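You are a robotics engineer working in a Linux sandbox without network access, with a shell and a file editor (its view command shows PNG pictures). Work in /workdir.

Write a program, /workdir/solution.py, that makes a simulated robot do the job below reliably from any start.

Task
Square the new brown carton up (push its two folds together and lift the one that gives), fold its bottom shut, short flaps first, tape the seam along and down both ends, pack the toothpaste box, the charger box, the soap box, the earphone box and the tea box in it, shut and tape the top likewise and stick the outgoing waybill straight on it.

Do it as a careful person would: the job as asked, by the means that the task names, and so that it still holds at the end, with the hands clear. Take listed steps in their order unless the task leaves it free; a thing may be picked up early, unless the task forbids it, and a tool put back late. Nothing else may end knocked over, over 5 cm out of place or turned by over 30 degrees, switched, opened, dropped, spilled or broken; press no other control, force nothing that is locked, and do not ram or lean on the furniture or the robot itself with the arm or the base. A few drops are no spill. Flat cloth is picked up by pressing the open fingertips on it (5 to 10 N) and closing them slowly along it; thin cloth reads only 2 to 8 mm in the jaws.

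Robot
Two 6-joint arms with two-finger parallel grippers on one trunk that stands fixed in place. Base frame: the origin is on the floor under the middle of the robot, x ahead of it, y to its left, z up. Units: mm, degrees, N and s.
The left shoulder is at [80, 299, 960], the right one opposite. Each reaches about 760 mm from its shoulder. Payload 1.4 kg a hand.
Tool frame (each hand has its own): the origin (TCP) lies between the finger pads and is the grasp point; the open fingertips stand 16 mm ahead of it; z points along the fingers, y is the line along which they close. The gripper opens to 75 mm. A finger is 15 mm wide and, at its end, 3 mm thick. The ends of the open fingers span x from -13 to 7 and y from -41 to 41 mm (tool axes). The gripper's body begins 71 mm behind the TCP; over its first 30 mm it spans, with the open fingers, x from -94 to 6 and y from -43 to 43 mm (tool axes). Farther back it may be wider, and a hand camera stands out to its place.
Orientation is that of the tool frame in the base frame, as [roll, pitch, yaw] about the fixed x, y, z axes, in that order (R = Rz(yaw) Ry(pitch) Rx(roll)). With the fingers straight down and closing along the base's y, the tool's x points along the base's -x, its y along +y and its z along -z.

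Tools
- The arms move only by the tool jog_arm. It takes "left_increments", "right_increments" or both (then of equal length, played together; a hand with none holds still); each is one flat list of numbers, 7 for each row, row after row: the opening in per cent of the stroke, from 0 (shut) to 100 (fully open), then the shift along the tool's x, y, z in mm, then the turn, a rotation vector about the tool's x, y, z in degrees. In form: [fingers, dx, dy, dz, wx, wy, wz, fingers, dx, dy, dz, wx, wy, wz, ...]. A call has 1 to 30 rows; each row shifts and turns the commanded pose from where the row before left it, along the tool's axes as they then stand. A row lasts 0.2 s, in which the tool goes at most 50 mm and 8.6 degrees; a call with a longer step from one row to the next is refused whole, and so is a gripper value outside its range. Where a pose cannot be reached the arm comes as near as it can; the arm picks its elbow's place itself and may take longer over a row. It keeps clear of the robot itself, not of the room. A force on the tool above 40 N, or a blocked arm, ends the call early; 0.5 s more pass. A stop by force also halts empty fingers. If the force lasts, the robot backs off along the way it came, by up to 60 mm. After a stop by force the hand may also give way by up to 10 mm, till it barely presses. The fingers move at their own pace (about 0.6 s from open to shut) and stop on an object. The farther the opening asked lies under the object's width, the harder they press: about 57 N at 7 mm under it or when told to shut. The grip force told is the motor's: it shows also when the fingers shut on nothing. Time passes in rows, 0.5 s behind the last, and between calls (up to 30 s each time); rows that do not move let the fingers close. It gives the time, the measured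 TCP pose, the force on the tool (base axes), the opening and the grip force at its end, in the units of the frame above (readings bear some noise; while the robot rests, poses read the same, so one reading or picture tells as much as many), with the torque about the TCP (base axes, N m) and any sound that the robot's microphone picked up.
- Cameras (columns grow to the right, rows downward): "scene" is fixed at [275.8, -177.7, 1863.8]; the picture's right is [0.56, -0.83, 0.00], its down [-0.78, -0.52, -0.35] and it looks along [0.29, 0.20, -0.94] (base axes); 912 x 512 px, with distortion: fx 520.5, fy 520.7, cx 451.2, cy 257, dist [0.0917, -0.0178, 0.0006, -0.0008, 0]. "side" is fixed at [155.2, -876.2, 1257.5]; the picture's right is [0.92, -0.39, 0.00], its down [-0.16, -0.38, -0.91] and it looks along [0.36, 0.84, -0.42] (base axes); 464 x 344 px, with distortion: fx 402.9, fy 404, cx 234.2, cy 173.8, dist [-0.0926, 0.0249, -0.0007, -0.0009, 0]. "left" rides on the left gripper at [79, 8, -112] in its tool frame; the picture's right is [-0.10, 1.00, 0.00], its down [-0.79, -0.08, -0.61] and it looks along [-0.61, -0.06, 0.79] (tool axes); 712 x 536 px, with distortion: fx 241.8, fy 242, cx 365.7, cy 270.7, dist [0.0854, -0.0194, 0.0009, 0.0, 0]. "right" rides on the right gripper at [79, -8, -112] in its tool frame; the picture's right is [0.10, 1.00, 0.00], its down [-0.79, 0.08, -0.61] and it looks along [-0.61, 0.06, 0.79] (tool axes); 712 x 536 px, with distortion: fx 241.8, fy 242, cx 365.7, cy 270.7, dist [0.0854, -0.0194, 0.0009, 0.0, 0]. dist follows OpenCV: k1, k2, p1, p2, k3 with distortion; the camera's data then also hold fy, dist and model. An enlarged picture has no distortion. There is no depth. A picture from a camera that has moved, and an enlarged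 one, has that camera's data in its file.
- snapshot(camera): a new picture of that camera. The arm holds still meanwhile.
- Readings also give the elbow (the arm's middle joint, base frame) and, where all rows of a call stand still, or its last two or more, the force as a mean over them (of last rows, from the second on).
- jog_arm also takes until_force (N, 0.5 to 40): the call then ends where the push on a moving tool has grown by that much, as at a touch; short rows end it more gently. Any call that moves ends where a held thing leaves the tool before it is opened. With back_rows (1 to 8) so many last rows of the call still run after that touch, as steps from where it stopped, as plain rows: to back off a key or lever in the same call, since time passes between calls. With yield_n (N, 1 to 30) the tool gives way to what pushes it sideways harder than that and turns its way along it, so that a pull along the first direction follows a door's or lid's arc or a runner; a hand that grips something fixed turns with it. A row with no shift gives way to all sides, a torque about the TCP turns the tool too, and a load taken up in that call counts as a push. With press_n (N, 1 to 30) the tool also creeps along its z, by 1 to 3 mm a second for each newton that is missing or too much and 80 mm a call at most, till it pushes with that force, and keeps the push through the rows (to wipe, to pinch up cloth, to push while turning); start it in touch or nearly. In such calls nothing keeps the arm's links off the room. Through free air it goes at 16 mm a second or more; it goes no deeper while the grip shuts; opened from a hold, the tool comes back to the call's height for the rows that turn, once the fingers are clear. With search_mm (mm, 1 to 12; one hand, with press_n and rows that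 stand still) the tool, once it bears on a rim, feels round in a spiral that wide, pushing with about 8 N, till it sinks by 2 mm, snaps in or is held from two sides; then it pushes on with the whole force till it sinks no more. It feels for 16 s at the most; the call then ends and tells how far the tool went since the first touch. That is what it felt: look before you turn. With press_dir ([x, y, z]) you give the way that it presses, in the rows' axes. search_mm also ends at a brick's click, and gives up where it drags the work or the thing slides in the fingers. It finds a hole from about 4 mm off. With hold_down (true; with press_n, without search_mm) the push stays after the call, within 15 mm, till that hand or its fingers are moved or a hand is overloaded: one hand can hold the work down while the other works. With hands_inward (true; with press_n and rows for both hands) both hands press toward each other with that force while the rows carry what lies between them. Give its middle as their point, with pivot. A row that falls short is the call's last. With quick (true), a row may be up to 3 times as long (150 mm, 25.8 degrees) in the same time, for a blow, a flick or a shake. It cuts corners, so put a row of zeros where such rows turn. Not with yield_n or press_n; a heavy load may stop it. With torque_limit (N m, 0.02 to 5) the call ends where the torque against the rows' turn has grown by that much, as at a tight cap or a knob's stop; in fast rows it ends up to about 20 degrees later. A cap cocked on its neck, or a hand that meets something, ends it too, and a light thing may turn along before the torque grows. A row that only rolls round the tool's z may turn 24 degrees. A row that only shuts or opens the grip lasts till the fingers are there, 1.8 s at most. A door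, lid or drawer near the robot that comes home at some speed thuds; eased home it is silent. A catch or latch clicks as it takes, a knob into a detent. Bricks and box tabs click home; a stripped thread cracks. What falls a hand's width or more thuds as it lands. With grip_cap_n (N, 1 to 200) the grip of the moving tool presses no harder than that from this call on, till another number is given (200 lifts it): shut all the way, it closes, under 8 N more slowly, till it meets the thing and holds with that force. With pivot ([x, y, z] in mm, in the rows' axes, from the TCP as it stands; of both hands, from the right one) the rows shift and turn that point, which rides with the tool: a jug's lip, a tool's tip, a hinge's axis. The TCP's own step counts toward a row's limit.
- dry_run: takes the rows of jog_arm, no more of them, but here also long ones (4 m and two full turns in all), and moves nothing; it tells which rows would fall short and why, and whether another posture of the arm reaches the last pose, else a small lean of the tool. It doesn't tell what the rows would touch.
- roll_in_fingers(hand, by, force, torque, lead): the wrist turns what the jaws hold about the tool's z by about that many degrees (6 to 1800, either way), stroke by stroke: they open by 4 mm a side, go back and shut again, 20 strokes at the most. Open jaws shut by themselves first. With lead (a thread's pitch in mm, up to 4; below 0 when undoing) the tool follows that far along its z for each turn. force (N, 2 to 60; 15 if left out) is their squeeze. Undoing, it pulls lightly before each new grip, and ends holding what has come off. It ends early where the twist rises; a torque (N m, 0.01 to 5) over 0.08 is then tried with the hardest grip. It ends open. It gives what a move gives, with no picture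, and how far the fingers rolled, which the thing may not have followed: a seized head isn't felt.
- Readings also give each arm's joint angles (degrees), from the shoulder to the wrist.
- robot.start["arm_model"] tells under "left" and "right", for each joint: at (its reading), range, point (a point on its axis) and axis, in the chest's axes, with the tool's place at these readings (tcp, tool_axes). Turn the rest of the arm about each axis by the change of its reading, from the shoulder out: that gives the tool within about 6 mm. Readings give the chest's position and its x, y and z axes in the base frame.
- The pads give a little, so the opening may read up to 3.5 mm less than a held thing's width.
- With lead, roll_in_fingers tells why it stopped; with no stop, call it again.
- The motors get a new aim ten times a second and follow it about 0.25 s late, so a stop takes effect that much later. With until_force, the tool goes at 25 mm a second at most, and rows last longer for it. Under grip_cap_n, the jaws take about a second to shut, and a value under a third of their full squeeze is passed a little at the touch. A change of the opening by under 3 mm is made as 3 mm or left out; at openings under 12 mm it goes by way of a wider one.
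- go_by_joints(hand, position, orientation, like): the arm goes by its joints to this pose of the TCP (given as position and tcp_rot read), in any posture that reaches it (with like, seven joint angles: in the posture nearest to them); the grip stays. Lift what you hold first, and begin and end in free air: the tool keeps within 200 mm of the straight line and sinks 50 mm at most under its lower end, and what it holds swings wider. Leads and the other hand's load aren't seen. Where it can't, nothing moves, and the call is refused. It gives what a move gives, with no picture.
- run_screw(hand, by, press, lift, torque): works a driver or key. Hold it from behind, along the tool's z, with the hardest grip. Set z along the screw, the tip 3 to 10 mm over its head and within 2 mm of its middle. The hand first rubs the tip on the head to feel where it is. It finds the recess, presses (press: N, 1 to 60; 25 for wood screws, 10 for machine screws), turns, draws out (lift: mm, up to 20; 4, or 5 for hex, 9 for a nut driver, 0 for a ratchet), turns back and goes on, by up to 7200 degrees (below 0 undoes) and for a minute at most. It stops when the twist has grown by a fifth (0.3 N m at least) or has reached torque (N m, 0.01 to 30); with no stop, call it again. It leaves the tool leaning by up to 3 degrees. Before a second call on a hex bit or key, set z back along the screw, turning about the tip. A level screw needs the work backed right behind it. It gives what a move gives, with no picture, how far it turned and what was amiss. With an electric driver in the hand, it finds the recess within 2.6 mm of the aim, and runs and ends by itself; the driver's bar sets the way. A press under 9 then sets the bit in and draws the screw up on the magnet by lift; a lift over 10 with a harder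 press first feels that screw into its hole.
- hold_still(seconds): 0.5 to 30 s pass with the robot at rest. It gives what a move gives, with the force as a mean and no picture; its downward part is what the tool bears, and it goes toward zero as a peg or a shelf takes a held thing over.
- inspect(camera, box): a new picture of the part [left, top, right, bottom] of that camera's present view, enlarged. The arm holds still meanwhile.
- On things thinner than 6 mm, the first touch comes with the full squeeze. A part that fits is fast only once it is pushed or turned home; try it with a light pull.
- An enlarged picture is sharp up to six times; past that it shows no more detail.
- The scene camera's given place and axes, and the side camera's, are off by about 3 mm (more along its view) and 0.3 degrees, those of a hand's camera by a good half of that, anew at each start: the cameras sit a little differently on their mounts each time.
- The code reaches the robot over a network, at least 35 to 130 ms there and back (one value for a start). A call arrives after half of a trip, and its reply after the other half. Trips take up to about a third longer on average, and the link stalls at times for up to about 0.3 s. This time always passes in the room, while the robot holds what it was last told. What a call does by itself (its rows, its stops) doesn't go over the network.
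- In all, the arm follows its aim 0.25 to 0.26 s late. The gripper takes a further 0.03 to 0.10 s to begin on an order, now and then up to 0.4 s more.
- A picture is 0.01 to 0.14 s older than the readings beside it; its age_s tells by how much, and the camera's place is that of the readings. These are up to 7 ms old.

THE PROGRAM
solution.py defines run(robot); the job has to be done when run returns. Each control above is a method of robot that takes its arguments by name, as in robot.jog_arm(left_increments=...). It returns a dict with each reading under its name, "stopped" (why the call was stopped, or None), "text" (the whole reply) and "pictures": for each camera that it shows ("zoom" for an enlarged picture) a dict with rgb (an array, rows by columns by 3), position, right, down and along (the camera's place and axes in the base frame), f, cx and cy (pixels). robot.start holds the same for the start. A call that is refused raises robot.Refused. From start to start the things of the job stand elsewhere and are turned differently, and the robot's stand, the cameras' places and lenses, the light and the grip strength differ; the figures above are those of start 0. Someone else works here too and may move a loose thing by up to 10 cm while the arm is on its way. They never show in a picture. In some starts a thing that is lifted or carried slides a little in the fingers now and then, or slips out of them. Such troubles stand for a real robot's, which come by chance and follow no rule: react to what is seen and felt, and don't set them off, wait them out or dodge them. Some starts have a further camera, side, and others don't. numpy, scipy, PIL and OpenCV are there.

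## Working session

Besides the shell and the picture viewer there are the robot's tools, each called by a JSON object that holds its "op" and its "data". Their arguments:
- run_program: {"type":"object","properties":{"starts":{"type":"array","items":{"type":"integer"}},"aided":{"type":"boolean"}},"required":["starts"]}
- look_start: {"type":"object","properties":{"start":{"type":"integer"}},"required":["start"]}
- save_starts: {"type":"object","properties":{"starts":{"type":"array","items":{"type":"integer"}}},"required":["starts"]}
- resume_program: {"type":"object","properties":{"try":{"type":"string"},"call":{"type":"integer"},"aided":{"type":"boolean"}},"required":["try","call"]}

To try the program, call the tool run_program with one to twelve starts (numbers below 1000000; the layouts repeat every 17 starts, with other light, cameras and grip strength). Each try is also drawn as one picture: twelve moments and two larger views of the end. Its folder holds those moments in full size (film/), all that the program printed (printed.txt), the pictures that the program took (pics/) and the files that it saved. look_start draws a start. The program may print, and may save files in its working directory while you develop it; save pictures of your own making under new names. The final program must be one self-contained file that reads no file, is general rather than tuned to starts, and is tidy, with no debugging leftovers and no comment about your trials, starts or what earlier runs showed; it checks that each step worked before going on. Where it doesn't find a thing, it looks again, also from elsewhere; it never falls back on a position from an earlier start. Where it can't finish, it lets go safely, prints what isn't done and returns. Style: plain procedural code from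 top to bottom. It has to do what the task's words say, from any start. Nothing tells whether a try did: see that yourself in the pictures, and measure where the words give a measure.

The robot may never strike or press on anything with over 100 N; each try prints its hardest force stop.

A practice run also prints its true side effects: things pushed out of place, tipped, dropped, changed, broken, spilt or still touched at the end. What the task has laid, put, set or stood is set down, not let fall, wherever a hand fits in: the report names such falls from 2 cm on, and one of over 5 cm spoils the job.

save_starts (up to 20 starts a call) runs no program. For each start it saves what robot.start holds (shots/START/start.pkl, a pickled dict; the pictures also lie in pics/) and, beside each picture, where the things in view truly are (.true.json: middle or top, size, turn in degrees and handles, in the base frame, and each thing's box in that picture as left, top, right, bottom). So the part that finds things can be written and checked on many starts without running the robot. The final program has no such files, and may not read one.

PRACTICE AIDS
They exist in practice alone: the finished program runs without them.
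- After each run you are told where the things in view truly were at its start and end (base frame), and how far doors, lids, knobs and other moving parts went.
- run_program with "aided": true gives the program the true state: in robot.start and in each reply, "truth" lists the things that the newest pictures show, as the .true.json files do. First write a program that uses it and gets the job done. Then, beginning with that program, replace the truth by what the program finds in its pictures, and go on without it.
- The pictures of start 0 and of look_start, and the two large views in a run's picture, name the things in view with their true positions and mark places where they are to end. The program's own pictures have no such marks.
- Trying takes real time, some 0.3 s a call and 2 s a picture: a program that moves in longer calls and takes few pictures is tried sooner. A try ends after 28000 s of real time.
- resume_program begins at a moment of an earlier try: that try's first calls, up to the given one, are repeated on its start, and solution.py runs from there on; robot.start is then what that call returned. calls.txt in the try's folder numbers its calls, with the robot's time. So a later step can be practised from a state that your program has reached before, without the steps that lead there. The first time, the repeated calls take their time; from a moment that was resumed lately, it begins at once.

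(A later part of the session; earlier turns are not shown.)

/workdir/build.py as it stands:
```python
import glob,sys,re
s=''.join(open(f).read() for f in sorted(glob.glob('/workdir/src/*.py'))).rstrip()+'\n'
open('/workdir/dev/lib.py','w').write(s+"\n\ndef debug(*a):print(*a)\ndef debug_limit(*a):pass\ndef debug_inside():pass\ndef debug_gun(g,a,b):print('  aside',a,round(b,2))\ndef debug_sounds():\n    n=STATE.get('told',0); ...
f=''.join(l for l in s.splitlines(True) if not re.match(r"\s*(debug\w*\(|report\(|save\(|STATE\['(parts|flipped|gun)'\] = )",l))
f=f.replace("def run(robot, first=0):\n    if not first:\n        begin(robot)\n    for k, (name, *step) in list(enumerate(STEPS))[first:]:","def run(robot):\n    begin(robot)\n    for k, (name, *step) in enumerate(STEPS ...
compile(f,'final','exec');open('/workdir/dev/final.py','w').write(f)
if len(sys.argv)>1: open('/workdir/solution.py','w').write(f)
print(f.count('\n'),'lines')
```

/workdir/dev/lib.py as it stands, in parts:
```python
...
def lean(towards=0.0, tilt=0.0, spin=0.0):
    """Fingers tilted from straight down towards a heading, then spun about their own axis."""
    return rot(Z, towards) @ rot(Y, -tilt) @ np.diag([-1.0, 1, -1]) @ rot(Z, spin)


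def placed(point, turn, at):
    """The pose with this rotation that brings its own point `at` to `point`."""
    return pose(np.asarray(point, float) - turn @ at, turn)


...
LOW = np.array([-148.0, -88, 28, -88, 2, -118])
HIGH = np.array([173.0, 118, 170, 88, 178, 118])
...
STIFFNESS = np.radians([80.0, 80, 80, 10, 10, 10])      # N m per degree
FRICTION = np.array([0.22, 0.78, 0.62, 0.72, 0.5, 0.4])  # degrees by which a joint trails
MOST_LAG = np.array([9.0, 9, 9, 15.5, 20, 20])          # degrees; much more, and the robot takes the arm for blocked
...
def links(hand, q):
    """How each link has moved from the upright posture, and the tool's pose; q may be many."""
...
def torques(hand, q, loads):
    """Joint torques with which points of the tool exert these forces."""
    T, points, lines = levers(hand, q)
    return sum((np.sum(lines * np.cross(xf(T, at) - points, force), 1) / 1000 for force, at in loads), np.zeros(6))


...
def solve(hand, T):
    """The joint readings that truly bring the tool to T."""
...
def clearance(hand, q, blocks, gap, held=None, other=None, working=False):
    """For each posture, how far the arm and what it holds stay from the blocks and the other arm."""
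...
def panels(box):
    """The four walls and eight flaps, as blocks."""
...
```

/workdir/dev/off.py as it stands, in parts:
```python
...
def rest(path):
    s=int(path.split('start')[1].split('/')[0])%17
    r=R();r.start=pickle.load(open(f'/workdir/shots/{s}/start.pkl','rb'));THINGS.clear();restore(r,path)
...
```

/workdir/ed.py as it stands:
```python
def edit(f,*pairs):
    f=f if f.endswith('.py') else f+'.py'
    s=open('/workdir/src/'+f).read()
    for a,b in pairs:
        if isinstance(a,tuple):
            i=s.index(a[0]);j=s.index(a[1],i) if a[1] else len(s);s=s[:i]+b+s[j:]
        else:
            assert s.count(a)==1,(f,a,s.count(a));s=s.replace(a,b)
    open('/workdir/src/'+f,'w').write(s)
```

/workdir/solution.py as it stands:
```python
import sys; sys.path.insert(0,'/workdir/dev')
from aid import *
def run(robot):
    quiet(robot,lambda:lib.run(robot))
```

{"op": "run_program", "data": {"starts": [51,52,53,54,55,56,59,60], "aided": true}}

```text
start 51: the program ran to its end; ended at 2142 s after 1642 calls; force stops 1, the hardest at 40 N; side effects: none; picture: runs/118_start51/film.png
truly, at the start (base frame, mm): new brown carton middle [505.0, 99.0, 752.0], turned -68.0 degrees; toothpaste box middle [484.0, 305.0, 767.0], turned -7.0 degrees; new brown carton inside top [463.0, 82.0, 828.0], turned -68.0 degrees; charger box middle [617.0, 343.0, 767.0], turned -9.0 degrees; soap box middle [493.0, 398.0, 765.0], turned 154.0 degrees; earphone box middle [724.0, 379.0, 764.0], turned 6.0 degrees; tea box middle [676.0, 196.0, 770.0], turned 105.0 degrees; outgoing waybill middle [545.0, -448.0, 825.0], turned -69.0 degrees; new brown carton back bottom flap middle [478.0, -73.0, 761.0], turned to 0.0 degrees (shut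 90.0, open 0.0); new brown carton left bottom flap middle [413.0, 100.0, 758.0], turned to 0.0 degrees (shut 90.0, open 0.0); new brown carton front bottom flap middle [422.0, 66.0, 752.0], turned to 0.0 degrees (shut 90.0, open 0.0); new brown carton right bottom flap middle [495.0, -104.0, 754.0], turned to -0.0 degrees (shut 90.0, open 0.0); new brown carton left wall middle [492.0, 131.0, 758.0], turned to 2.0 degrees (shut 90.0, open 0.0); new brown carton back wall middle [560.0, -40.0, 761.0], turned to 178.0 degrees (shut 90.0, open 0.0); new brown carton left top flap middle [571.0, 163.0, 758.0], turned to 0.0 degrees (shut 90.0, open 0.0); door lever middle [189.0, 572.0, 1021.0], turned to -0.0 degrees (shut 0.0, open 40.0)
truly, at the end (base frame, mm): new brown carton middle [518.0, -40.0, 802.0], turned -135.0 degrees; outgoing waybill middle [487.0, -15.0, 856.0], turned -45.0 degrees; door lever middle [189.0, 572.0, 1021.0], turned to -0.0 degrees (shut 0.0, open 40.0); new brown carton right wall middle [382.0, -67.0, 802.0], turned to 87.5 degrees (shut 90.0, open 0.0); new brown carton right top flap middle [408.0, -39.0, 849.0], turned to 90.0 degrees (shut 90.0, open 0.0); new brown carton back wall middle [405.0, 65.0, 802.0], turned to 92.5 degrees (shut 90.0, open 0.0); new brown carton back top flap middle [432.0, 37.0, 853.0], turned to 89.9 degrees (shut 90.0, open 0.0); door middle [-100.0, 572.0, 999.0], turned to 0.0 degrees (shut 0.0, open 100.0); new brown carton left top flap middle [514.0, 63.0, 849.0], turned to 90.6 degrees (shut 90.0, open 0.0); new brown carton front top flap middle [491.0, -13.0, 853.0], turned to 90.3 degrees (shut 90.0, open 0.0); new brown carton back bottom flap middle [432.0, 37.0, 752.0], turned to 90.0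 degrees (shut 90.0, open 0.0); blue tape gun middle [559.0, -258.0, 779.0], turned 9.0 degrees
truly, parts that move: new brown carton back bottom flap turns from 90 (shut) to 0 (open) degrees: 0 at the start, -11.8 to 90.4 on the way, 90 at the end; new brown carton left bottom flap turns from 90 (shut) to 0 (open) degrees: 0 at the start, 0 to 150.5 on the way, 89.7 at the end; new brown carton front bottom flap turns from 90 (shut) to 0 (open) degrees: 0 at the start, -0.1 to 90.4 on the way, 90 at the end; new brown carton right bottom flap turns from 90 (shut) to 0 (open) degrees: -0 at the start, -0.8 to 150.2 on the way, 89.7 at the end; new brown carton left wall turns from 90 (shut) to 0 (open) degrees: 2 at the start, 2 to 109.1 on the way, 87.5 at the end; new brown carton back wall turns from 90 (shut) to 0 (open) degrees: 178 at the start, 45 to 178 on the way, 92.5 at the end; new brown carton left top flap turns from 90 (shut) to 0 (open) degrees: 0 at the start, -1.5 to 152.2 on the way, 90.6 at the end; door lever turns from 0 (shut) to 40 (open) degrees: -0 at the start, -0 to -0 on the way, -0 at the end
STEP 21 stick the waybill on | cuts 1 retries 5 | Stopped: the waybill does not come off the feeder.

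start 52: the program ran to its end; ended at 999 s after 780 calls; force stops 0; side effects: none; picture: runs/118_start52/film.png
truly, at the start (base frame, mm): toothpaste box middle [337.0, 377.0, 767.0], turned -102.0 degrees; new brown carton inside top [498.0, 149.0, 828.0], turned -103.0 degrees; charger box middle [432.0, 334.0, 767.0], turned -159.0 degrees; soap box middle [501.0, 439.0, 765.0], turned 71.0 degrees; earphone box middle [554.0, 339.0, 764.0], turned 0.0 degrees; tea box middle [604.0, 479.0, 770.0], turned -55.0 degrees; outgoing waybill middle [537.0, -392.0, 825.0], turned -95.0 degrees; new brown carton back bottom flap middle [422.0, 13.0, 761.0], turned to 0.0 degrees (shut 90.0, open 0.0); new brown carton right bottom flap middle [418.0, -22.0, 754.0], turned to -0.0 degrees (shut 90.0, open 0.0); new brown carton back wall middle [509.0, -7.0, 761.0], turned to 178.0 degrees (shut 90.0, open 0.0); new brown carton right wall middle [501.0, -41.0, 754.0], turned to 2.0 degrees (shut 90.0, open 0.0); new brown carton front bottom flap middle [455.0, 159.0, 752.0], turned to 0.0 degrees (shut 90.0, open 0.0); new brown carton left bottom flap middle [467.0, 192.0, 758.0], turned to 0.0 degrees (shut 90.0, open 0.0); door lever middle [139.0, 622.0, 1021.0], turned to -0.0 degrees (shut 0.0, open 40.0); new brown carton back top flap middle [596.0, -26.0, 761.0], turned to 0.0 degrees (shut 90.0, open 0.0); new brown carton left wall middle [549.0, 174.0, 758.0], turned to 2.0 degrees (shut 90.0, open 0.0)
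truly, at the end (base frame, mm): new brown carton middle [289.0, 67.0, 876.0], turned -33.0 degrees; toothpaste box middle [334.0, 402.0, 767.0], turned -103.0 degrees; new brown carton inside top [331.0, 131.0, 921.0], turned -33.0 degrees; charger box middle [435.0, 363.0, 767.0], turned -176.0 degrees; soap box middle [501.0, 439.0, 765.0], turned 71.0 degrees; earphone box middle [554.0, 339.0, 764.0], turned 0.0 degrees; tea box middle [604.0, 479.0, 770.0], turned -55.0 degrees; outgoing waybill middle [537.0, -392.0, 825.0], turned -95.0 degrees; new brown carton left bottom flap middle [271.0, 168.0, 922.0], turned to 91.5 degrees (shut 90.0, open 0.0); new brown carton left wall middle [240.0, 190.0, 876.0], turned to 87.4 degrees (shut 90.0, open 0.0); new brown carton back bottom flap middle [357.0, 160.0, 927.0], turned to 90.3 degrees (shut 90.0, open 0.0); new brown carton front bottom flap middle [309.0, 98.0, 927.0], turned to 90.3 degrees (shut 90.0, open 0.0); new brown carton left top flap middle [240.0, 190.0, 792.0], turned to 0.9 degrees (shut 90.0, open 0.0); new brown carton back wall middle [378.0, 192.0, 876.0], turned to 92.6 degrees (shut 90.0, open 0.0); blue tape gun middle [356.0, -297.0, 779.0], turned -69.0 degrees; new brown carton right bottom flap middle [396.0, 90.0, 923.0], turned to 90.4 degrees (shut 90.0, open 0.0)
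truly, parts that move: new brown carton back bottom flap turns from 90 (shut) to 0 (open) degrees: 0 at the start, -11.5 to 90.4 on the way, 90.3 at the end; new brown carton right bottom flap turns from 90 (shut) to 0 (open) degrees: -0 at the start, -0 to 146.7 on the way, 90.4 at the end; new brown carton back wall turns from 90 (shut) to 0 (open) degrees: 178 at the start, 45 to 178 on the way, 92.6 at the end; new brown carton right wall turns from 90 (shut) to 0 (open) degrees: 2 at the start, 2 to 135 on the way, 87.4 at the end; new brown carton front bottom flap turns from 90 (shut) to 0 (open) degrees: 0 at the start, 0 to 90.4 on the way, 90.3 at the end; new brown carton left bottom flap turns from 90 (shut) to 0 (open) degrees: 0 at the start, -0.2 to 151.1 on the way, 91.5 at the end; door lever turns from 0 (shut) to 40 (open) degrees: -0 at the start, -0 to -0 on the way, -0 at the end; new brown carton back top flap turns from 90 (shut) to 0 (open) degrees: 0 at the start, -0.6 to 2.3 on the way, 0.6 at the end
STEP 8 tape the bottom | cuts 5 retries 7 | Stopped: no room to hold the lid.

start 53: the program ran to its end; ended at 2332 s after 1966 calls; force stops 0; side effects: send earphones on the floor; send tea on the floor; send tea was dropped, not set down; send earphones was dropped, not set down; picture: runs/118_start53/film.png
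truly, at the start (base frame, mm): new brown carton middle [509.0, 150.0, 752.0], turned -91.0 degrees; toothpaste box middle [387.0, 363.0, 767.0], turned 108.0 degrees; new brown carton inside top [465.0, 152.0, 828.0], turned -91.0 degrees; charger box middle [661.0, 464.0, 767.0], turned -62.0 degrees; soap box middle [537.0, 459.0, 765.0], turned -123.0 degrees; earphone box middle [710.0, 148.0, 764.0], turned 177.0 degrees; tea box middle [566.0, 330.0, 770.0], turned 38.0 degrees; outgoing waybill middle [380.0, -389.0, 825.0], turned -87.0 degrees; new brown carton back bottom flap middle [417.0, 3.0, 761.0], turned to 0.0 degrees (shut 90.0, open 0.0); new brown carton right bottom flap middle [420.0, -32.0, 754.0], turned to -0.0 degrees (shut 90.0, open 0.0); new brown carton left bottom flap middle [425.0, 188.0, 758.0], turned to 0.0 degrees (shut 90.0, open 0.0); new brown carton front bottom flap middle [421.0, 153.0, 752.0], turned to 0.0 degrees (shut 90.0, open 0.0); new brown carton back wall middle [506.0, 1.0, 761.0], turned to 178.0 degrees (shut 90.0, open 0.0); new brown carton right wall middle [505.0, -35.0, 754.0], turned to 2.0 degrees (shut 90.0, open 0.0); door lever middle [189.0, 622.0, 1021.0], turned to -0.0 degrees (shut 0.0, open 40.0); new brown carton left wall middle [510.0, 186.0, 758.0], turned to 2.0 degrees (shut 90.0, open 0.0)
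truly, at the end (base frame, mm): new brown carton middle [509.0, -18.0, 802.0], turned -61.0 degrees; earphone box middle [484.0, 20.0, 14.0], turned 48.0 degrees; tea box middle [361.0, -14.0, 25.0], turned -30.0 degrees; outgoing waybill middle [379.0, -389.0, 825.0], turned -87.0 degrees; label feeder middle [415.0, -387.0, 787.0], turned -87.0 degrees; new brown carton back wall middle [377.0, -97.0, 802.0], turned to 92.0 degrees (shut 90.0, open 0.0); new brown carton back top flap middle [410.0, -78.0, 853.0], turned to 90.3 degrees (shut 90.0, open 0.0); new brown carton right top flap middle [477.0, -123.0, 849.0], turned to 90.0 degrees (shut 90.0, open 0.0); new brown carton left wall middle [389.0, 41.0, 802.0], turned to 88.0 degrees (shut 90.0, open 0.0); new brown carton left top flap middle [409.0, 8.0, 849.0], turned to 90.0 degrees (shut 90.0, open 0.0); new brown carton right wall middle [497.0, -156.0, 802.0], turned to 88.0 degrees (shut 90.0, open 0.0); new brown carton front top flap middle [476.0, -37.0, 853.0], turned to 90.3 degrees (shut 90.0, open 0.0); blue tape gun middle [570.0, -250.0, 779.0], turned 65.0 degrees
truly, parts that move: new brown carton back bottom flap turns from 90 (shut) to 0 (open) degrees: 0 at the start, -10.3 to 90.4 on the way, 90 at the end; new brown carton right bottom flap turns from 90 (shut) to 0 (open) degrees: -0 at the start, -0.2 to 147.8 on the way, 89.7 at the end; new brown carton left bottom flap turns from 90 (shut) to 0 (open) degrees: 0 at the start, 0 to 150.1 on the way, 89.7 at the end; new brown carton front bottom flap turns from 90 (shut) to 0 (open) degrees: 0 at the start, 0 to 90.4 on the way, 90 at the end; new brown carton back wall turns from 90 (shut) to 0 (open) degrees: 178 at the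 start, 45 to 178 on the way, 92 at the end; new brown carton right wall turns from 90 (shut) to 0 (open) degrees: 2 at the start, 2 to 135 on the way, 88 at the end; door lever turns from 0 (shut) to 40 (open) degrees: -0 at the start, -0 to -0 on the way, -0 at the end; new brown carton left wall turns from 90 (shut) to 0 (open) degrees: 2 at the start, 2 to 109.1 on the way, 88 at the end
STEP 19 tape the top | cuts 1 retries 32 | Stopped: no room to hold the lid.

start 54: the program ran to its end; ended at 2237 s after 1925 calls; force stops 0; side effects: none; picture: runs/118_start54/film.png
truly, at the start (base frame, mm): new brown carton middle [364.0, 23.0, 752.0], turned -71.0 degrees; toothpaste box middle [408.0, 337.0, 767.0], turned 174.0 degrees; new brown carton inside top [322.0, 9.0, 828.0], turned -71.0 degrees; charger box middle [341.0, 250.0, 767.0], turned -30.0 degrees; soap box middle [429.0, 431.0, 765.0], turned 87.0 degrees; earphone box middle [641.0, 290.0, 764.0], turned 58.0 degrees; tea box middle [592.0, 41.0, 770.0], turned 61.0 degrees; outgoing waybill middle [311.0, -490.0, 825.0], turned -94.0 degrees; label feeder middle [347.0, -492.0, 787.0], turned -94.0 degrees; new brown carton left top flap middle [433.0, 84.0, 758.0], turned to 0.0 degrees (shut 90.0, open 0.0); blue tape gun middle [448.0, -284.0, 779.0], turned 11.0 degrees; new brown carton left wall middle [353.0, 57.0, 758.0], turned to 2.0 degrees (shut 90.0, open 0.0); new brown carton right bottom flap middle [344.0, -179.0, 754.0], turned to -0.0 degrees (shut 90.0, open 0.0); new brown carton front top flap middle [448.0, 52.0, 752.0], turned to 0.0 degrees (shut 90.0, open 0.0); door lever middle [89.0, 522.0, 1021.0], turned to -0.0 degrees (shut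 0.0, open 40.0); new brown carton back bottom flap middle [329.0, -147.0, 761.0], turned to 0.0 degrees (shut 90.0, open 0.0)
truly, at the end (base frame, mm): new brown carton middle [471.0, -24.0, 802.0], turned -118.0 degrees; toothpaste box middle [417.0, -25.0, 774.0], turned 65.0 degrees; charger box middle [375.0, 23.0, 772.0], turned 63.0 degrees; soap box middle [347.0, -40.0, 804.0], turned -117.0 degrees; earphone box middle [337.0, -38.0, 833.0], turned 63.0 degrees; tea box middle [418.0, -12.0, 811.0], turned 66.0 degrees; outgoing waybill middle [435.0, -4.0, 855.0], turned -28.0 degrees; door lever middle [89.0, 522.0, 1021.0], turned to -0.0 degrees (shut 0.0, open 40.0); label feeder middle [347.0, -492.0, 787.0], turned -94.0 degrees; new brown carton right wall middle [349.0, -88.0, 802.0], turned to 88.8 degrees (shut 90.0, open 0.0); new brown carton right top flap middle [367.0, -54.0, 849.0], turned to 89.6 degrees (shut 90.0, open 0.0); new brown carton back wall middle [334.0, 45.0, 802.0], turned to 91.2 degrees (shut 90.0, open 0.0); new brown carton back top flap middle [367.0, 27.0, 854.0], turned to 89.3 degrees (shut 90.0, open 0.0); blue tape gun middle [449.0, -285.0, 779.0], turned 11.0 degrees; new brown carton left top flap middle [437.0, 75.0, 849.0], turned to 90.2 degrees (shut 90.0, open 0.0); new brown carton left wall middle [455.0, 109.0, 802.0], turned to 88.8 degrees (shut 90.0, open 0.0)
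truly, parts that move: new brown carton left top flap turns from 90 (shut) to 0 (open) degrees: 0 at the start, -1.4 to 152 on the way, 90.2 at the end; new brown carton left wall turns from 90 (shut) to 0 (open) degrees: 2 at the start, 2 to 104.4 on the way, 88.8 at the end; new brown carton right bottom flap turns from 90 (shut) to 0 (open) degrees: -0 at the start, -0 to 142.8 on the way, 89.6 at the end; new brown carton front top flap turns from 90 (shut) to 0 (open) degrees: 0 at the start, -10.4 to 90 on the way, 90 at the end; door lever turns from 0 (shut) to 40 (open) degrees: -0 at the start, -0 to -0 on the way, -0 at the end; new brown carton back bottom flap turns from 90 (shut) to 0 (open) degrees: 0 at the start, -10.6 to 90.4 on the way, 90 at the end; new brown carton left bottom flap turns from 90 (shut) to 0 (open) degrees: 0 at the start, 0 to 150.1 on the way, 89.7 at the end; new brown carton right wall turns from 90 (shut) to 0 (open) degrees: 2 at the start, 2 to 135 on the way, 88.8 at the end
STEP 21 stick the waybill on | cuts 4 retries 21 | Done.

start 55: the program ran to its end; ended at 1568 s after 1322 calls; force stops 0; side effects: none; picture: runs/118_start55/film.png
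truly, at the start (base frame, mm): new brown carton middle [405.0, 90.0, 752.0], turned -77.0 degrees; toothpaste box middle [390.0, 443.0, 767.0], turned 91.0 degrees; new brown carton inside top [362.0, 80.0, 828.0], turned -77.0 degrees; charger box middle [570.0, 260.0, 767.0], turned -102.0 degrees; soap box middle [353.0, 283.0, 765.0], turned 115.0 degrees; earphone box middle [509.0, 402.0, 764.0], turned 91.0 degrees; tea box middle [612.0, 418.0, 770.0], turned -145.0 degrees; outgoing waybill middle [386.0, -434.0, 825.0], turned -78.0 degrees; new brown carton back bottom flap middle [353.0, -76.0, 761.0], turned to 0.0 degrees (shut 90.0, open 0.0); new brown carton front bottom flap middle [319.0, 69.0, 752.0], turned to 0.0 degrees (shut 90.0, open 0.0); new brown carton right bottom flap middle [365.0, -110.0, 754.0], turned to -0.0 degrees (shut 90.0, open 0.0); new brown carton left bottom flap middle [314.0, 104.0, 758.0], turned to 0.0 degrees (shut 90.0, open 0.0); new brown carton back wall middle [440.0, -56.0, 761.0], turned to 178.0 degrees (shut 90.0, open 0.0); new brown carton right wall middle [448.0, -90.0, 754.0], turned to 2.0 degrees (shut 90.0, open 0.0); new brown carton left wall middle [397.0, 124.0, 758.0], turned to 2.0 degrees (shut 90.0, open 0.0); new brown carton back top flap middle [526.0, -35.0, 761.0], turned to 0.0 degrees (shut 90.0, open 0.0)
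truly, at the end (base frame, mm): new brown carton middle [468.0, 15.0, 802.0], turned -42.0 degrees; toothpaste box middle [453.0, -27.0, 774.0], turned -44.0 degrees; new brown carton inside top [417.0, -42.0, 758.0], turned -42.0 degrees; charger box middle [401.0, -62.0, 773.0], turned -41.0 degrees; soap box middle [453.0, -105.0, 791.0], turned 139.0 degrees; earphone box middle [456.0, -108.0, 822.0], turned -41.0 degrees; tea box middle [446.0, -20.0, 811.0], turned -39.0 degrees; outgoing waybill middle [386.0, -434.0, 825.0], turned -78.0 degrees; new brown carton back top flap middle [378.0, -88.0, 888.0], turned to 24.6 degrees (shut 90.0, open 0.0); new brown carton back wall middle [367.0, -100.0, 803.0], turned to 90.7 degrees (shut 90.0, open 0.0); label feeder middle [421.0, -426.0, 787.0], turned -78.0 degrees; new brown carton left wall middle [334.0, 32.0, 803.0], turned to 89.3 degrees (shut 90.0, open 0.0); new brown carton right top flap middle [472.0, -92.0, 852.0], turned to 85.6 degrees (shut 90.0, open 0.0); new brown carton left top flap middle [363.0, 7.0, 848.0], turned to 91.5 degrees (shut 90.0, open 0.0); new brown carton right wall middle [501.0, -118.0, 803.0], turned to 89.3 degrees (shut 90.0, open 0.0); new brown carton front top flap middle [451.0, -4.0, 881.0], turned to 43.2 degrees (shut 90.0, open 0.0)
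truly, parts that move: new brown carton back bottom flap turns from 90 (shut) to 0 (open) degrees: 0 at the start, -10.4 to 90.4 on the way, 89.8 at the end; new brown carton front bottom flap turns from 90 (shut) to 0 (open) degrees: 0 at the start, -0.1 to 90.4 on the way, 89.8 at the end; new brown carton right bottom flap turns from 90 (shut) to 0 (open) degrees: -0 at the start, -0.2 to 145.6 on the way, 89.7 at the end; new brown carton left bottom flap turns from 90 (shut) to 0 (open) degrees: 0 at the start, -0.1 to 150.1 on the way, 89.7 at the end; new brown carton back wall turns from 90 (shut) to 0 (open) degrees: 178 at the start, 45 to 178 on the way, 90.7 at the end; new brown carton right wall turns from 90 (shut) to 0 (open) degrees: 2 at the start, 2 to 135 on the way, 89.3 at the end; new brown carton left wall turns from 90 (shut) to 0 (open) degrees: 2 at the start, 2 to 109.3 on the way, 89.3 at the end; new brown carton back top flap turns from 90 (shut) to 0 (open) degrees: 0 at the start, -7.6 to 47.9 on the way, 24.6 at the end
STEP 18 fold the long top flaps | cuts 2 retries 14 | Stopped: the flap is not between the fingers.

start 56: the program ran to its end; ended at 2029 s after 1709 calls; force stops 1, the hardest at 40 N; side effects: none; picture: runs/118_start56/film.png
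truly, at the start (base frame, mm): new brown carton middle [350.0, 60.0, 752.0], turned -90.0 degrees; toothpaste box middle [250.0, 403.0, 767.0], turned -106.0 degrees; new brown carton inside top [305.0, 60.0, 828.0], turned -90.0 degrees; charger box middle [538.0, 76.0, 767.0], turned -22.0 degrees; soap box middle [374.0, 387.0, 765.0], turned 83.0 degrees; earphone box middle [506.0, 279.0, 764.0], turned 173.0 degrees; tea box middle [236.0, 237.0, 770.0], turned -86.0 degrees; outgoing waybill middle [340.0, -455.0, 825.0], turned -90.0 degrees; new brown carton back bottom flap middle [261.0, -90.0, 761.0], turned to 0.0 degrees (shut 90.0, open 0.0); new brown carton front bottom flap middle [261.0, 60.0, 752.0], turned to 0.0 degrees (shut 90.0, open 0.0); new brown carton left bottom flap middle [265.0, 95.0, 758.0], turned to 0.0 degrees (shut 90.0, open 0.0); new brown carton back wall middle [350.0, -90.0, 761.0], turned to 178.0 degrees (shut 90.0, open 0.0); new brown carton right bottom flap middle [265.0, -125.0, 754.0], turned to -0.0 degrees (shut 90.0, open 0.0); new brown carton left wall middle [350.0, 95.0, 758.0], turned to 2.0 degrees (shut 90.0, open 0.0); new brown carton right wall middle [350.0, -125.0, 754.0], turned to 2.0 degrees (shut 90.0, open 0.0); new brown carton back top flap middle [439.0, -90.0, 761.0], turned to 0.0 degrees (shut 90.0, open 0.0)
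truly, at the end (base frame, mm): new brown carton middle [470.0, -49.0, 802.0], turned -135.0 degrees; outgoing waybill middle [438.0, -21.0, 855.0], turned -45.0 degrees; door lever middle [39.0, 522.0, 1021.0], turned to -0.0 degrees (shut 0.0, open 40.0); blue tape gun middle [384.0, -309.0, 779.0], turned 7.0 degrees; label feeder middle [376.0, -455.0, 787.0], turned -90.0 degrees; new brown carton right wall middle [336.0, -75.0, 802.0], turned to 89.2 degrees (shut 90.0, open 0.0); new brown carton right top flap middle [362.0, -47.0, 849.0], turned to 89.7 degrees (shut 90.0, open 0.0); new brown carton back wall middle [359.0, 58.0, 802.0], turned to 90.8 degrees (shut 90.0, open 0.0); new brown carton back top flap middle [386.0, 31.0, 853.0], turned to 89.5 degrees (shut 90.0, open 0.0); new brown carton left top flap middle [467.0, 57.0, 849.0], turned to 89.9 degrees (shut 90.0, open 0.0); new brown carton front top flap middle [443.0, -22.0, 853.0], turned to 90.1 degrees (shut 90.0, open 0.0); new brown carton left wall middle [493.0, 84.0, 802.0], turned to 89.2 degrees (shut 90.0, open 0.0)
truly, parts that move: new brown carton back bottom flap turns from 90 (shut) to 0 (open) degrees: 0 at the start, -9.3 to 90.4 on the way, 90 at the end; new brown carton front bottom flap turns from 90 (shut) to 0 (open) degrees: 0 at the start, -0.1 to 90.4 on the way, 90 at the end; new brown carton left bottom flap turns from 90 (shut) to 0 (open) degrees: 0 at the start, 0 to 149 on the way, 89.7 at the end; new brown carton back wall turns from 90 (shut) to 0 (open) degrees: 178 at the start, 45 to 178 on the way, 90.8 at the end; new brown carton right bottom flap turns from 90 (shut) to 0 (open) degrees: -0 at the start, -0 to 142.6 on the way, 89.6 at the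 end; new brown carton left wall turns from 90 (shut) to 0 (open) degrees: 2 at the start, 2 to 110.1 on the way, 89.2 at the end; new brown carton right wall turns from 90 (shut) to 0 (open) degrees: 2 at the start, 2 to 135 on the way, 89.2 at the end; new brown carton back top flap turns from 90 (shut) to 0 (open) degrees: 0 at the start, -6.8 to 89.9 on the way, 89.5 at the end
STEP 21 stick the waybill on | cuts 1 retries 12 | Stopped: the waybill does not come off the feeder.

start 59: the program ran to its end; ended at 1756 s after 1493 calls; force stops 0; side effects: none; picture: runs/118_start59/film.png
truly, at the start (base frame, mm): new brown carton middle [366.0, 127.0, 752.0], turned -100.0 degrees; toothpaste box middle [290.0, 407.0, 767.0], turned 110.0 degrees; new brown carton inside top [322.0, 135.0, 829.0], turned -100.0 degrees; charger box middle [393.0, 397.0, 767.0], turned -82.0 degrees; soap box middle [471.0, 513.0, 765.0], turned 105.0 degrees; earphone box middle [586.0, 466.0, 764.0], turned 48.0 degrees; tea box middle [513.0, 292.0, 770.0], turned 4.0 degrees; outgoing waybill middle [274.0, -367.0, 825.0], turned -85.0 degrees; new brown carton back bottom flap middle [252.0, -5.0, 761.0], turned to 0.0 degrees (shut 90.0, open 0.0); new brown carton back wall middle [339.0, -20.0, 761.0], turned to 178.0 degrees (shut 90.0, open 0.0); new brown carton right bottom flap middle [249.0, -40.0, 754.0], turned to -0.0 degrees (shut 90.0, open 0.0); new brown carton right wall middle [333.0, -55.0, 754.0], turned to 2.0 degrees (shut 90.0, open 0.0); new brown carton front bottom flap middle [278.0, 143.0, 752.0], turned to -0.0 degrees (shut 90.0, open 0.0); new brown carton back top flap middle [426.0, -36.0, 761.0], turned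 to 0.0 degrees (shut 90.0, open 0.0); new brown carton right top flap middle [416.0, -70.0, 754.0], turned to -0.0 degrees (shut 90.0, open 0.0); new brown carton left bottom flap middle [288.0, 177.0, 758.0], turned to 0.0 degrees (shut 90.0, open 0.0)
truly, at the end (base frame, mm): new brown carton middle [469.0, -82.0, 802.0], turned -145.0 degrees; earphone box middle [349.0, -39.0, 833.0], turned -145.0 degrees; outgoing waybill middle [449.0, -52.0, 855.0], turned -54.0 degrees; label feeder middle [310.0, -363.0, 787.0], turned -85.0 degrees; new brown carton right wall middle [333.0, -82.0, 802.0], turned to 89.3 degrees (shut 90.0, open 0.0); new brown carton right top flap middle [364.0, -61.0, 849.0], turned to 89.6 degrees (shut 90.0, open 0.0); door lever middle [39.0, 622.0, 1021.0], turned to -0.0 degrees (shut 0.0, open 40.0); blue tape gun middle [443.0, -218.0, 779.0], turned -2.0 degrees; new brown carton front top flap middle [448.0, -50.0, 853.0], turned to 90.0 degrees (shut 90.0, open 0.0); new brown carton back wall middle [381.0, 44.0, 802.0], turned to 90.7 degrees (shut 90.0, open 0.0); new brown carton right bottom flap middle [364.0, -61.0, 755.0], turned to 89.6 degrees (shut 90.0, open 0.0); new brown carton back top flap middle [402.0, 12.0, 854.0], turned to 89.3 degrees (shut 90.0, open 0.0); folded orange t-shirt middle [398.0, -583.0, 781.0], turned -89.0 degrees; folded orange t-shirt middle [391.0, -578.0, 760.0], turned -91.0 degrees; new brown carton left top flap middle [486.0, 22.0, 849.0], turned to 90.9 degrees (shut 90.0, open 0.0)
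truly, parts that move: new brown carton back bottom flap turns from 90 (shut) to 0 (open) degrees: 0 at the start, -11.1 to 90.4 on the way, 90 at the end; new brown carton back wall turns from 90 (shut) to 0 (open) degrees: 178 at the start, 45 to 178 on the way, 90.7 at the end; new brown carton right bottom flap turns from 90 (shut) to 0 (open) degrees: -0 at the start, -0 to 143.3 on the way, 89.6 at the end; new brown carton right wall turns from 90 (shut) to 0 (open) degrees: 2 at the start, 2 to 135 on the way, 89.3 at the end; new brown carton front bottom flap turns from 90 (shut) to 0 (open) degrees: -0 at the start, -0.1 to 90.4 on the way, 90 at the end; new brown carton back top flap turns from 90 (shut) to 0 (open) degrees: 0 at the start, -4.4 to 90 on the way, 89.3 at the end; new brown carton right top flap turns from 90 (shut) to 0 (open) degrees: -0 at the start, -8.6 to 89.7 on the way, 89.6 at the end; new brown carton left bottom flap turns from 90 (shut) to 0 (open) degrees: 0 at the start, 0 to 150.8 on the way, 89.7 at the end
STEP 21 stick the waybill on | cuts 2 retries 11 | Done.

start 60: the program ran to its end; ended at 849 s after 723 calls; force stops 0; side effects: none; picture: runs/118_start60/film.png
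truly, at the start (base frame, mm): new brown carton middle [302.0, 110.0, 752.0], turned -77.0 degrees; toothpaste box middle [207.0, 385.0, 767.0], turned 70.0 degrees; new brown carton inside top [259.0, 100.0, 828.0], turned -77.0 degrees; charger box middle [523.0, 171.0, 767.0], turned -101.0 degrees; soap box middle [308.0, 459.0, 765.0], turned -104.0 degrees; earphone box middle [311.0, 332.0, 764.0], turned 179.0 degrees; tea box middle [420.0, 348.0, 770.0], turned 105.0 degrees; outgoing waybill middle [217.0, -445.0, 825.0], turned -86.0 degrees; new brown carton back wall middle [335.0, -36.0, 761.0], turned to 178.0 degrees (shut 90.0, open 0.0); new brown carton back bottom flap middle [249.0, -56.0, 761.0], turned to 0.0 degrees (shut 90.0, open 0.0); new brown carton front bottom flap middle [216.0, 90.0, 752.0], turned to 0.0 degrees (shut 90.0, open 0.0); new brown carton left wall middle [295.0, 144.0, 758.0], turned to 2.0 degrees (shut 90.0, open 0.0); new brown carton left bottom flap middle [212.0, 126.0, 758.0], turned to 0.0 degrees (shut 90.0, open 0.0); new brown carton right wall middle [343.0, -71.0, 754.0], turned to 2.0 degrees (shut 90.0, open 0.0); new brown carton right bottom flap middle [260.0, -89.0, 754.0], turned to -0.0 degrees (shut 90.0, open 0.0); new brown carton back top flap middle [422.0, -17.0, 761.0], turned to 0.0 degrees (shut 90.0, open 0.0)
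truly, at the end (base frame, mm): new brown carton middle [464.0, 16.0, 802.0], turned -38.0 degrees; toothpaste box middle [207.0, 385.0, 767.0], turned 70.0 degrees; new brown carton inside top [416.0, -44.0, 758.0], turned -38.0 degrees; charger box middle [519.0, 302.0, 767.0], turned -89.0 degrees; soap box middle [308.0, 459.0, 765.0], turned -104.0 degrees; earphone box middle [311.0, 332.0, 764.0], turned 179.0 degrees; tea box middle [420.0, 348.0, 770.0], turned 105.0 degrees; outgoing waybill middle [217.0, -445.0, 825.0], turned -86.0 degrees; label feeder middle [253.0, -442.0, 787.0], turned -86.0 degrees; new brown carton back top flap middle [370.0, -106.0, 891.0], turned to 0.8 degrees (shut 90.0, open 0.0); blue tape gun middle [353.0, -299.0, 779.0], turned -60.0 degrees; new brown carton back wall middle [370.0, -106.0, 802.0], turned to 91.0 degrees (shut 90.0, open 0.0); new brown carton left top flap middle [330.0, 24.0, 887.0], turned to 0.9 degrees (shut 90.0, open 0.0); door lever middle [-11.0, 572.0, 1021.0], turned to -0.0 degrees (shut 0.0, open 40.0); new brown carton right top flap middle [505.0, -114.0, 887.0], turned to 0.0 degrees (shut 90.0, open 0.0); new brown carton left wall middle [329.0, 24.0, 802.0], turned to 89.0 degrees (shut 90.0, open 0.0)
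truly, parts that move: new brown carton back wall turns from 90 (shut) to 0 (open) degrees: 178 at the start, 45 to 178 on the way, 91 at the end; new brown carton back bottom flap turns from 90 (shut) to 0 (open) degrees: 0 at the start, -11.8 to 90.4 on the way, 90.2 at the end; new brown carton front bottom flap turns from 90 (shut) to 0 (open) degrees: 0 at the start, 0 to 90.4 on the way, 90.2 at the end; new brown carton left wall turns from 90 (shut) to 0 (open) degrees: 2 at the start, 2 to 109.8 on the way, 89 at the end; new brown carton left bottom flap turns from 90 (shut) to 0 (open) degrees: 0 at the start, 0 to 150 on the way, 89.9 at the end; new brown carton right wall turns from 90 (shut) to 0 (open) degrees: 2 at the start, 2 to 135 on the way, 89 at the end; new brown carton right bottom flap turns from 90 (shut) to 0 (open) degrees: -0 at the start, -0.8 to 141.9 on the way, 90 at the end; new brown carton back top flap turns from 90 (shut) to 0 (open) degrees: 0 at the start, -1.5 to 4.3 on the way, 0.8 at the end
STEP 11 pack the toothpaste box | cuts 7 retries 4 | Stopped: an arm does not get where it should.
```

```bash
cd /workdir; for s in 51 52 53 54 55 56 59 60; do echo "== $s"; awk '/^STEP/{st=$2} /^again|^cut short/{l=st": "substr($0,1,70); if(l==p){n++}else{if(p)printf "%s%s | ",p,(n>1?" x"n:"");p=l;n=1}} END{print p,(n>1?" x"n:"")}' runs/118_start$s/log.txt | cut -c1-900; done; grep -h aside runs/118_start5[1246]/log.txt | awk '{printf "%s/%s>%s,%s  ",$2,$3,$7,$12; if(NR%4==0)print ""}'
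```

```text
== 51
15: again lower | 21: cut short: 40 stopped in row 3 (left hand): the force on the tool pass | 21: again: stopped in row 3 (left hand): the force on the tool passed its  | 21: again: the waybill does not come off the feeder | 21: again: the feeder is not to be seen | 21: again: the waybill does not come off the feeder 
== 52
3: again push | 8: again, moved | 8: again: the tape does not stick | 8: again, moved | 8: cut short: 15 ["right hand out of reach, approached as far as the arm  | 8: cut short: 10 ["right hand out of reach, approached as far as the arm  | 8: cut short: 14 ["right hand out of reach, approached as far as the arm  | 8: cut short: 27 ["right hand out of reach, approached as far as the arm  | 8: cut short: 37 ["right hand out of reach, approached as far as the arm  | 8: again: an arm does not get where it should | 8: again: no room to hold the lid  x2
== 53
12: again pick x6 | 12: again: the charger box cannot be gripped | 12: again pick x5 | 12: again: no room to fetch a box | 12: again pick x3 | 13: again lower x4 | 14: again lower x4 | 15: again lower x3 | 16: cut short: 82 stopped in row 1 (left hand): the arm was blocked (hand  | 16: again: stopped in row 1 (left hand): the arm was blocked (hand on some | 19: again: no room to hold the lid  x4
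== 54
1: again pick | 8: again: the tape does not run from end to end | 13: again lower x4 | 14: again lower x6 | 14: again: a box does not go into the carton | 14: again lower x4 | 15: again lower | 18: cut short: 36 stopped in row 4 (left hand): the arm was blocked (hand  | 18: again: stopped in row 4 (left hand): the arm was blocked (hand on some | 18: cut short: 23 ['left hand out of reach, approached as far as the arm c | 18: cut short: 31 stopped in row 4 (left hand): the arm was blocked (hand  | 18: again: stopped in row 4 (left hand): the arm was blocked (hand on some | 18: cut short: 25 ['left hand out of reach, approached as far as the arm c | 18: again: a flap does not fold 
== 55
11: again lower | 13: again lower x4 | 14: again lower x4 | 15: again lower | 18: cut short: 36 stopped in row 4 (left hand): the arm was blocked (hand  | 18: again: stopped in row 4 (left hand): the arm was blocked (hand on some | 18: cut short: 17 ['left hand out of reach, approached as far as the arm c | 18: again: the flap is not between the fingers  x3
== 56
13: again lower x4 | 14: again lower x4 | 21: cut short: 7 stopped in row 3 (left hand): the force on the tool passe | 21: again: stopped in row 3 (left hand): the force on the tool passed its  | 21: again: the waybill does not come off the feeder  x3
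== 59
11: again pick | 13: again lower x4 | 14: again lower x4 | 15: again lower | 21: cut short: 34 ["right hand out of reach, approached as far as the arm  | 21: again: an arm does not get where it should | 21: cut short: 14 ["right hand out of reach, approached as far as the arm  
== 60
11: cut short: 28 ["left hand out of reach, approached as far as the arm c | 11: cut short: 54 ["left hand out of reach, approached as far as the arm c | 11: again: an arm does not get where it should | 11: cut short: 25 ["left hand out of reach, approached as far as the arm c | 11: cut short: 52 ["left hand out of reach, approached as far as the arm c | 11: again: an arm does not get where it should | 11: cut short: 32 ["left hand out of reach, approached as far as the arm c | 11: again: an arm does not get where it should | 11: cut short: 27 ["left hand out of reach, approached as far as the arm c | 11: cut short: 54 ["left hand out of reach, approached as far as the arm c | 11: again: an arm does not get where it should 
-4/0.5>-3,-9  2/0.4>1,-6  1/0.21>1,-5  0/0.27>-1,-9  
-2/0.48>-0,-6  1/0.35>0,-3  1/0.23>2,-2  1/0.27>-1,-6  
2/0.05>1,-60  -7/0.23>-8,-13  -1/0.15>-6,-20  1/0.14>12,-1  
-17/0.13>-17,-19  -1/0.27>-2,-3  -4/0.26>-4,-6  -9/0.32>-10,-16  
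11/0.16>11,-6  -1/0.12>-1,-16  1/0.12>0,-16  1/0.34>-0,-5  
0/0.16>0,-6  1/0.09>-0,-6  0/0.14>-1,-6  4/0.3>4,3  
-1/0.14>-2,-2  0/0.11>-1,-2  0/0.14>0,-1  -22/0.26>-22,-30  
1/0.22>4,-2  12/0.14>11,-5  1/0.19>2,-13  -7/0.51>-8,-13  
2/0.36>3,-1  2/0.16>2,-1  2/0.24>3,-0  
```

```bash
cd /workdir && for s in 51 54 55 56 59; do echo "== $s"; awk '/^STEP 12/,/^STEP 16/' runs/118_start$s/log.txt | grep "^in \|^shoved\|^inside" | sed -e 's/ th [0-9.]* / /' -e 's/ xz.*100\] fl/ fl/' -e "s/[()',]//g" -e 's/\] \[[^[]*\] give/] give/' | awk '/^inside/{k++; if(k==1||k==4)print; next} k<2{print}' | cut -c1-200; done
```

```text
== 51
in [432 -48 803] az 138 fl [1 0 1 0] [-2  0  4] give 10 2
shoved [432 -48 803] az 138 fl [ 1 -1  1  0] [ 9 -5  9] give 10 2
inside too [-21 -39 19] 1 0 cha [20 29 17] 7 4
in [433 -48 803] az 138 fl [-2 -2  1  0] [ 2 -2  6] give 4 2
inside too [-22 -40 19] 0 0 cha [20 29 17] 6 4 soa [-67 25 16] 1 0 ear [-61 29 45] -1 0 tea [-17 -35 56] -1 0
== 54
in [396 -56 803] az 141 fl [1 0 1 0] [0 1 4] give 12 4
shoved [400 -51 803] az 137 fl [ 1 -4  1  0] [ 12 -12  21] give 9 4
inside too [-28 -34 19] 2 0 cha [-2 30 17] 4 3
in [400 -52 803] az 137 fl [ 1 -1  1  0] [ 4 -4 35] give 69 3
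in [400 -52 803] az 137 fl [ 1 -1  1  0] [ 7 -9 35] give 80 3
in [403 -52 803] az 136 fl [ 1 -4  1  0] [ 3 -4 35] give 67 3
in [403 -52 803] az 137 fl [ 1 -1  1  0] [ 5 -7 35] give 70 3
in [403 -52 803] az 137 fl [ 1 -1  1  0] [ 4 -4 35] give 63 3
inside too [-28 -35 19] 1 0 cha [-2 29 17] 1 3 soa [-68 21 35] 1 30 ear [-72 28 67] 1 30 tea [-16 -33 56] 1 0
== 55
in [413 -51 803] az 141 fl [0 0 1 0] [ 0 -1  2] give 8 3
shoved [417 -47 803] az 139 fl [ 0 -2  1  0] [ 14 -11  20] give 8 3
inside too [-16 -37 19] -2 0 cha [0 26 16] 0 3
in [417 -47 803] az 139 fl [ 0 -1  1  0] [ 3 -4 33] give 64 2
in [417 -47 803] az 139 fl [ 0 -1  1  0] [ 5 -5 33] give 61 2
in [418 -47 803] az 138 fl [ 0 -3  1  0] [ 2 -3 32] give 65 3
in [418 -47 803] az 138 fl [ 0 -1  1  0] [ 4 -6 33] give 63 2
in [418 -48 803] az 139 fl [ 0 -1  1  0] [ 5 -5 33] give 56 2
inside too [-16 -37 19] -2 0 cha [-1 25 16] 0 3 soa [-68 22 34] 0 30 ear [-72 23 66] 0 30 tea [-5 -36 56] 3 0
== 56
in [404 -52 803] az 141 fl [1 0 1 1] [-1  2  0] give 7 3
shoved [406 -49 803] az 139 fl [ 1 -2  0  1] [ 12 -12  21] give 8 3
inside too [-26 -31 19] -1 0 cha [-1 34 16] 2 3
in [406 -49 803] az 139 fl [ 1 -1  0  1] [ 3 -3 31] give 47 3
in [406 -49 803] az 139 fl [ 1 -1  0  1] [ 3 -2 30] give 47 3
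in [406 -49 803] az 138 fl [ 1 -3  0  1] [ 1 -2 30] give 45 3
in [406 -49 803] az 139 fl [ 1 -2 -1  1] [ 2 -3 31] give 49 2
in [406 -49 803] az 139 fl [ 1 -2 -1  1] [ 0  0 30] give 45 2
inside too [-26 -30 19] -2 0 cha [-1 34 16] 0 3 soa [-68 29 35] 1 30 ear [-72 32 66] 1 30 tea [-20 -40 56] 3 0
== 59
in [413 -46 803] az 141 fl [1 0 1 0] [-1  0  6] give 19 6
shoved [417 -44 803] az 138 fl [ 1 -3  1  0] [ 14 -12  20] give 6 6
inside too [-21 -37 19] -1 0 cha [-1 28 16] 0 3
in [417 -44 803] az 138 fl [ 1 -1  1  0] [ 3 -3 31] give 57 5
in [417 -44 803] az 138 fl [ 1 -1  1  0] [ 4 -4 32] give 52 5
in [418 -44 803] az 137 fl [ 1 -5  1  0] [ 2 -2 31] give 51 5
in [418 -44 803] az 137 fl [ 1 -1  1  0] [ 0 -3 31] give 52 5
in [418 -44 803] az 137 fl [ 1 -1  1  0] [ 3 -3 30] give 45 5
inside too [-21 -36 19] -1 0 cha [-1 30 16] 1 3 soa [-68 21 34] 1 30 ear [-71 27 66] -2 30 tea [-5 -33 56] 0 0
```

```bash
cd /workdir && for s in 51 56; do grep "shove_on" runs/118_start$s/trace.txt | cut -c1-140; done; python - <<'E'
import sys; sys.path.insert(0,'/workdir/dev')
from off import *
rest('118_start56/s12');print(ARM['left']['errors'].round(1))
for s, z, slant in ((-36, 54, -15), (-71, 52, -34), (-71, 20, -34), (-48, 20, -21), (-26, 20, -9)):
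    T=STATE['carton']['pose'] @ placed([s, 31, z - HALF_HEIGHT[0]], rot(X, 14) @ rot(Y, -slant) @ lean(spin=180), TIP)
    q=solve('left',T);print(q.round(),[round(clearance('left',q,[p],25)[0]) for p in panels(STATE['carton'])[:8]])
E
```

```text
905.3 follow<shove_on<pack_box l at [423 -94 805] off [-1  2 -6] give 16 F [-3  2 -2] gap 61.4
906.9 follow<shove_on<pack_box l at [ 449 -119  803] off [-2 -1 -6] give 10 F [ 6 -5  0] gap 24.4
907.7 settle<shove_on<pack_box l at [ 451 -118  809] off [-1 -1  0] give 10 F [ 5 -5 -2] gap 24.4
911.0 follow<shove_on<pack_box l at [425 -94 787] off [ 9 -4 10] give 12 F [-8  6  2] gap 24.4
911.8 follow<shove_on<pack_box l at [426 -95 786] off [ 9 -5  9] give 10 F [ 4 -3  0] gap 24.4
914.6 follow<shove_on<pack_box l at [ 431 -100  835] off [ 7 -4 24] give 5 F [-1  1  0] gap 24.4
923.8 follow<shove_on<pack_box l at [ 405 -100  810] off [ 0  0 -1] give 10 F [ 5 -6  0] gap 61.6
925.3 follow<shove_on<pack_box l at [ 432 -121  804] off [ 0  1 -5] give 9 F [ 7 -6 -2] gap 24.4
926.1 settle<shove_on<pack_box l at [ 431 -123  808] off [-1  0 -1] give 11 F [ 3 -4 -2] gap 24.4
929.1 follow<shove_on<pack_box l at [ 410 -105  794] off [ 12 -12  17] give 24 F [-8  6  0] gap 24.4
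929.9 follow<shove_on<pack_box l at [ 409 -105  798] off [ 12 -12  21] give 8 F [  9 -10  -1] gap 24.4
932.1 follow<shove_on<pack_box l at [ 409 -106  841] off [ 4 -6 30] give 5 F [ 2 -1  0] gap 24.4
[-1.5  0.2  0.8  1.5 -2.1  0.9 -0.2 -0.4  2.5  0.7 -2.7 -2.6]
[46. 58. 52. 51. 80.  5.] [53, 39, 19, 64, 16, 0, 11, 42]
[47. 48. 78. 16. 84.  9.] [29, 23, 18, 60, 23, 8, 8, 44]
[47. 51. 80. 11. 84.  9.] [23, 17, 11, 52, 24, 5, 8, 41]
[46. 56. 65. 34. 81.  7.] [23, 22, 18, 51, 18, 0, 10, 42]
[46. 66. 44. 57. 80.  4.] [35, 20, 18, 50, 17, -2, 8, 41]
```

```bash
cd /workdir && python - <<'E'
from ed import edit
edit('b_arm',
(("    beyond = arm['lag'] + torques(","def cut_short"),"""    beyond = torques(hand, q, arm['weight']) / STIFFNESS + FRICTION * arm['way'] + arm['trim']
    give = torques(hand, q, [(force, arm['point'])]) / STIFFNESS
    beyond += give * np.clip((MOST_LAG - np.sign(give) * (arm['lag'] + beyond)) / (np.abs(give) + 1e-6), 0.7, 1).min()
    beyond = np.clip(beyond, np.minimum(0, -MOST_LAG - arm['lag']), np.maximum(0, MOST_LAG - arm['lag']))
    return links(hand, np.clip(q + beyond, LOW + 0.5, HIGH - 0.5))[1]


"""))
E
python build.py; awk '/^STEP 11/{f=1} f' runs/118_start60/log.txt | head -14 | cut -c1-330; grep -B4 -A1 -m1 "CUT" runs/118_start60/trace.txt | cut -c1-140; echo; awk '/^STEP 8/{f=1} f' runs/118_start52/log.txt | head -14 | cut -c1-170; awk '/^STEP 7/{f=1} /^STEP 8/{f=0} f' runs/118_start52/log.txt | tail -3 | cut -c1-150
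```

```text
2353 lines
STEP 11 pack the toothpaste box
  near toothpaste box 0.64 [-2.  1.] 0
  near toothpaste box 0.64 [0. 1.] 0
fetch a box 6 (0, 141)
  near toothpaste box 0.64 [-2. -1.] 1
cut short: 28 ["left hand out of reach, approached as far as the arm can: row 2 (row 2: the arm would meet the robot's body; short by 9.0 mm and 0.0 degrees)"]
  alike 0.98 916.0
cut short: 54 ["left hand out of reach, approached as far as the arm can: row 1 (row 1: the arm would meet the robot's body; short by 8.0 mm and 0.0 degrees)"]
again: an arm does not get where it should
  found [408. -50.] 140.6 92.4 [ 0.  0.  0.  0. 90. 90. 90. 90.] 0.98
rest th 91.0 [417 -45 802] az 142 xz -0 Z [  0   0 100] fl [1 0 1 0] [-1  2  1] [-3  0  0] give 4 3
  near toothpaste box 0.62 [2. 1.] -1
  near toothpaste box 0.64 [-1.  0.] 1
fetch a box 5 (1, 195)
742.5 travel<look_from<find_thing l at [234 347 879] off [ 1  2 -3] give 2 F [0 0 2] gap 0.0
745.4 travel<look_from<find_thing l at [232 347 880] off [ 1  2 -2] give 2 F [2 0 0] gap 0.0
752.6 travel<pick<bring_near l at [202 381 851] off [ 0  0 -1] give 1 F [-1 -2  0] gap 74.4
755.9 follow<reach_round<pick l at [202 383 843] off [0 0 0] give 0 F [ 1  1 -1] gap 74.4
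758.7 follow<reach_round<pick l at [202 383 841] off [0 0 0] give 0 F [0 0 1] gap 74.4 CUT
759.4 follow<back_off<recover l at [202 383 841] off [0 0 0] give 0 F [0 0 1] gap 74.4

STEP 8 tape the bottom
  near gun 0.6 [-4. -3.] 1
hold the gun 10 0
  near gun 0.59 [1. 2.] -1
  alike 0.9 621.0
  alike 0.89 523.0
  gap 21.8 [-10.   -2.9  -4. ]
hold the seam 71 45
  outline 160 0.31
again, moved
  found [402. -49.] 148.9 89.3 [90. 90. 53. 53.  0.  0.  0.  0.] 0.91
hold the seam 71 45
  outline 160 1.0
held th 88.6 [397 -49 875] az 149 xz 0 Z [  0   0 100] fl [92 91 90 90] [ -9   7 -11] [ 13 -77  -8] give 110 43
  found [389. -61.] 147.2 89.7 [90. 90. 53. 53.  0.  0.  0.  0.] 0.99
rest th 90.1 [387 -60 875] az 147 xz -0 Z [  0   0 100] fl [92 89 53 53] [-1 -3  1] [ 1 -3 -1] give 6 6
saved s8 at 548.7
```

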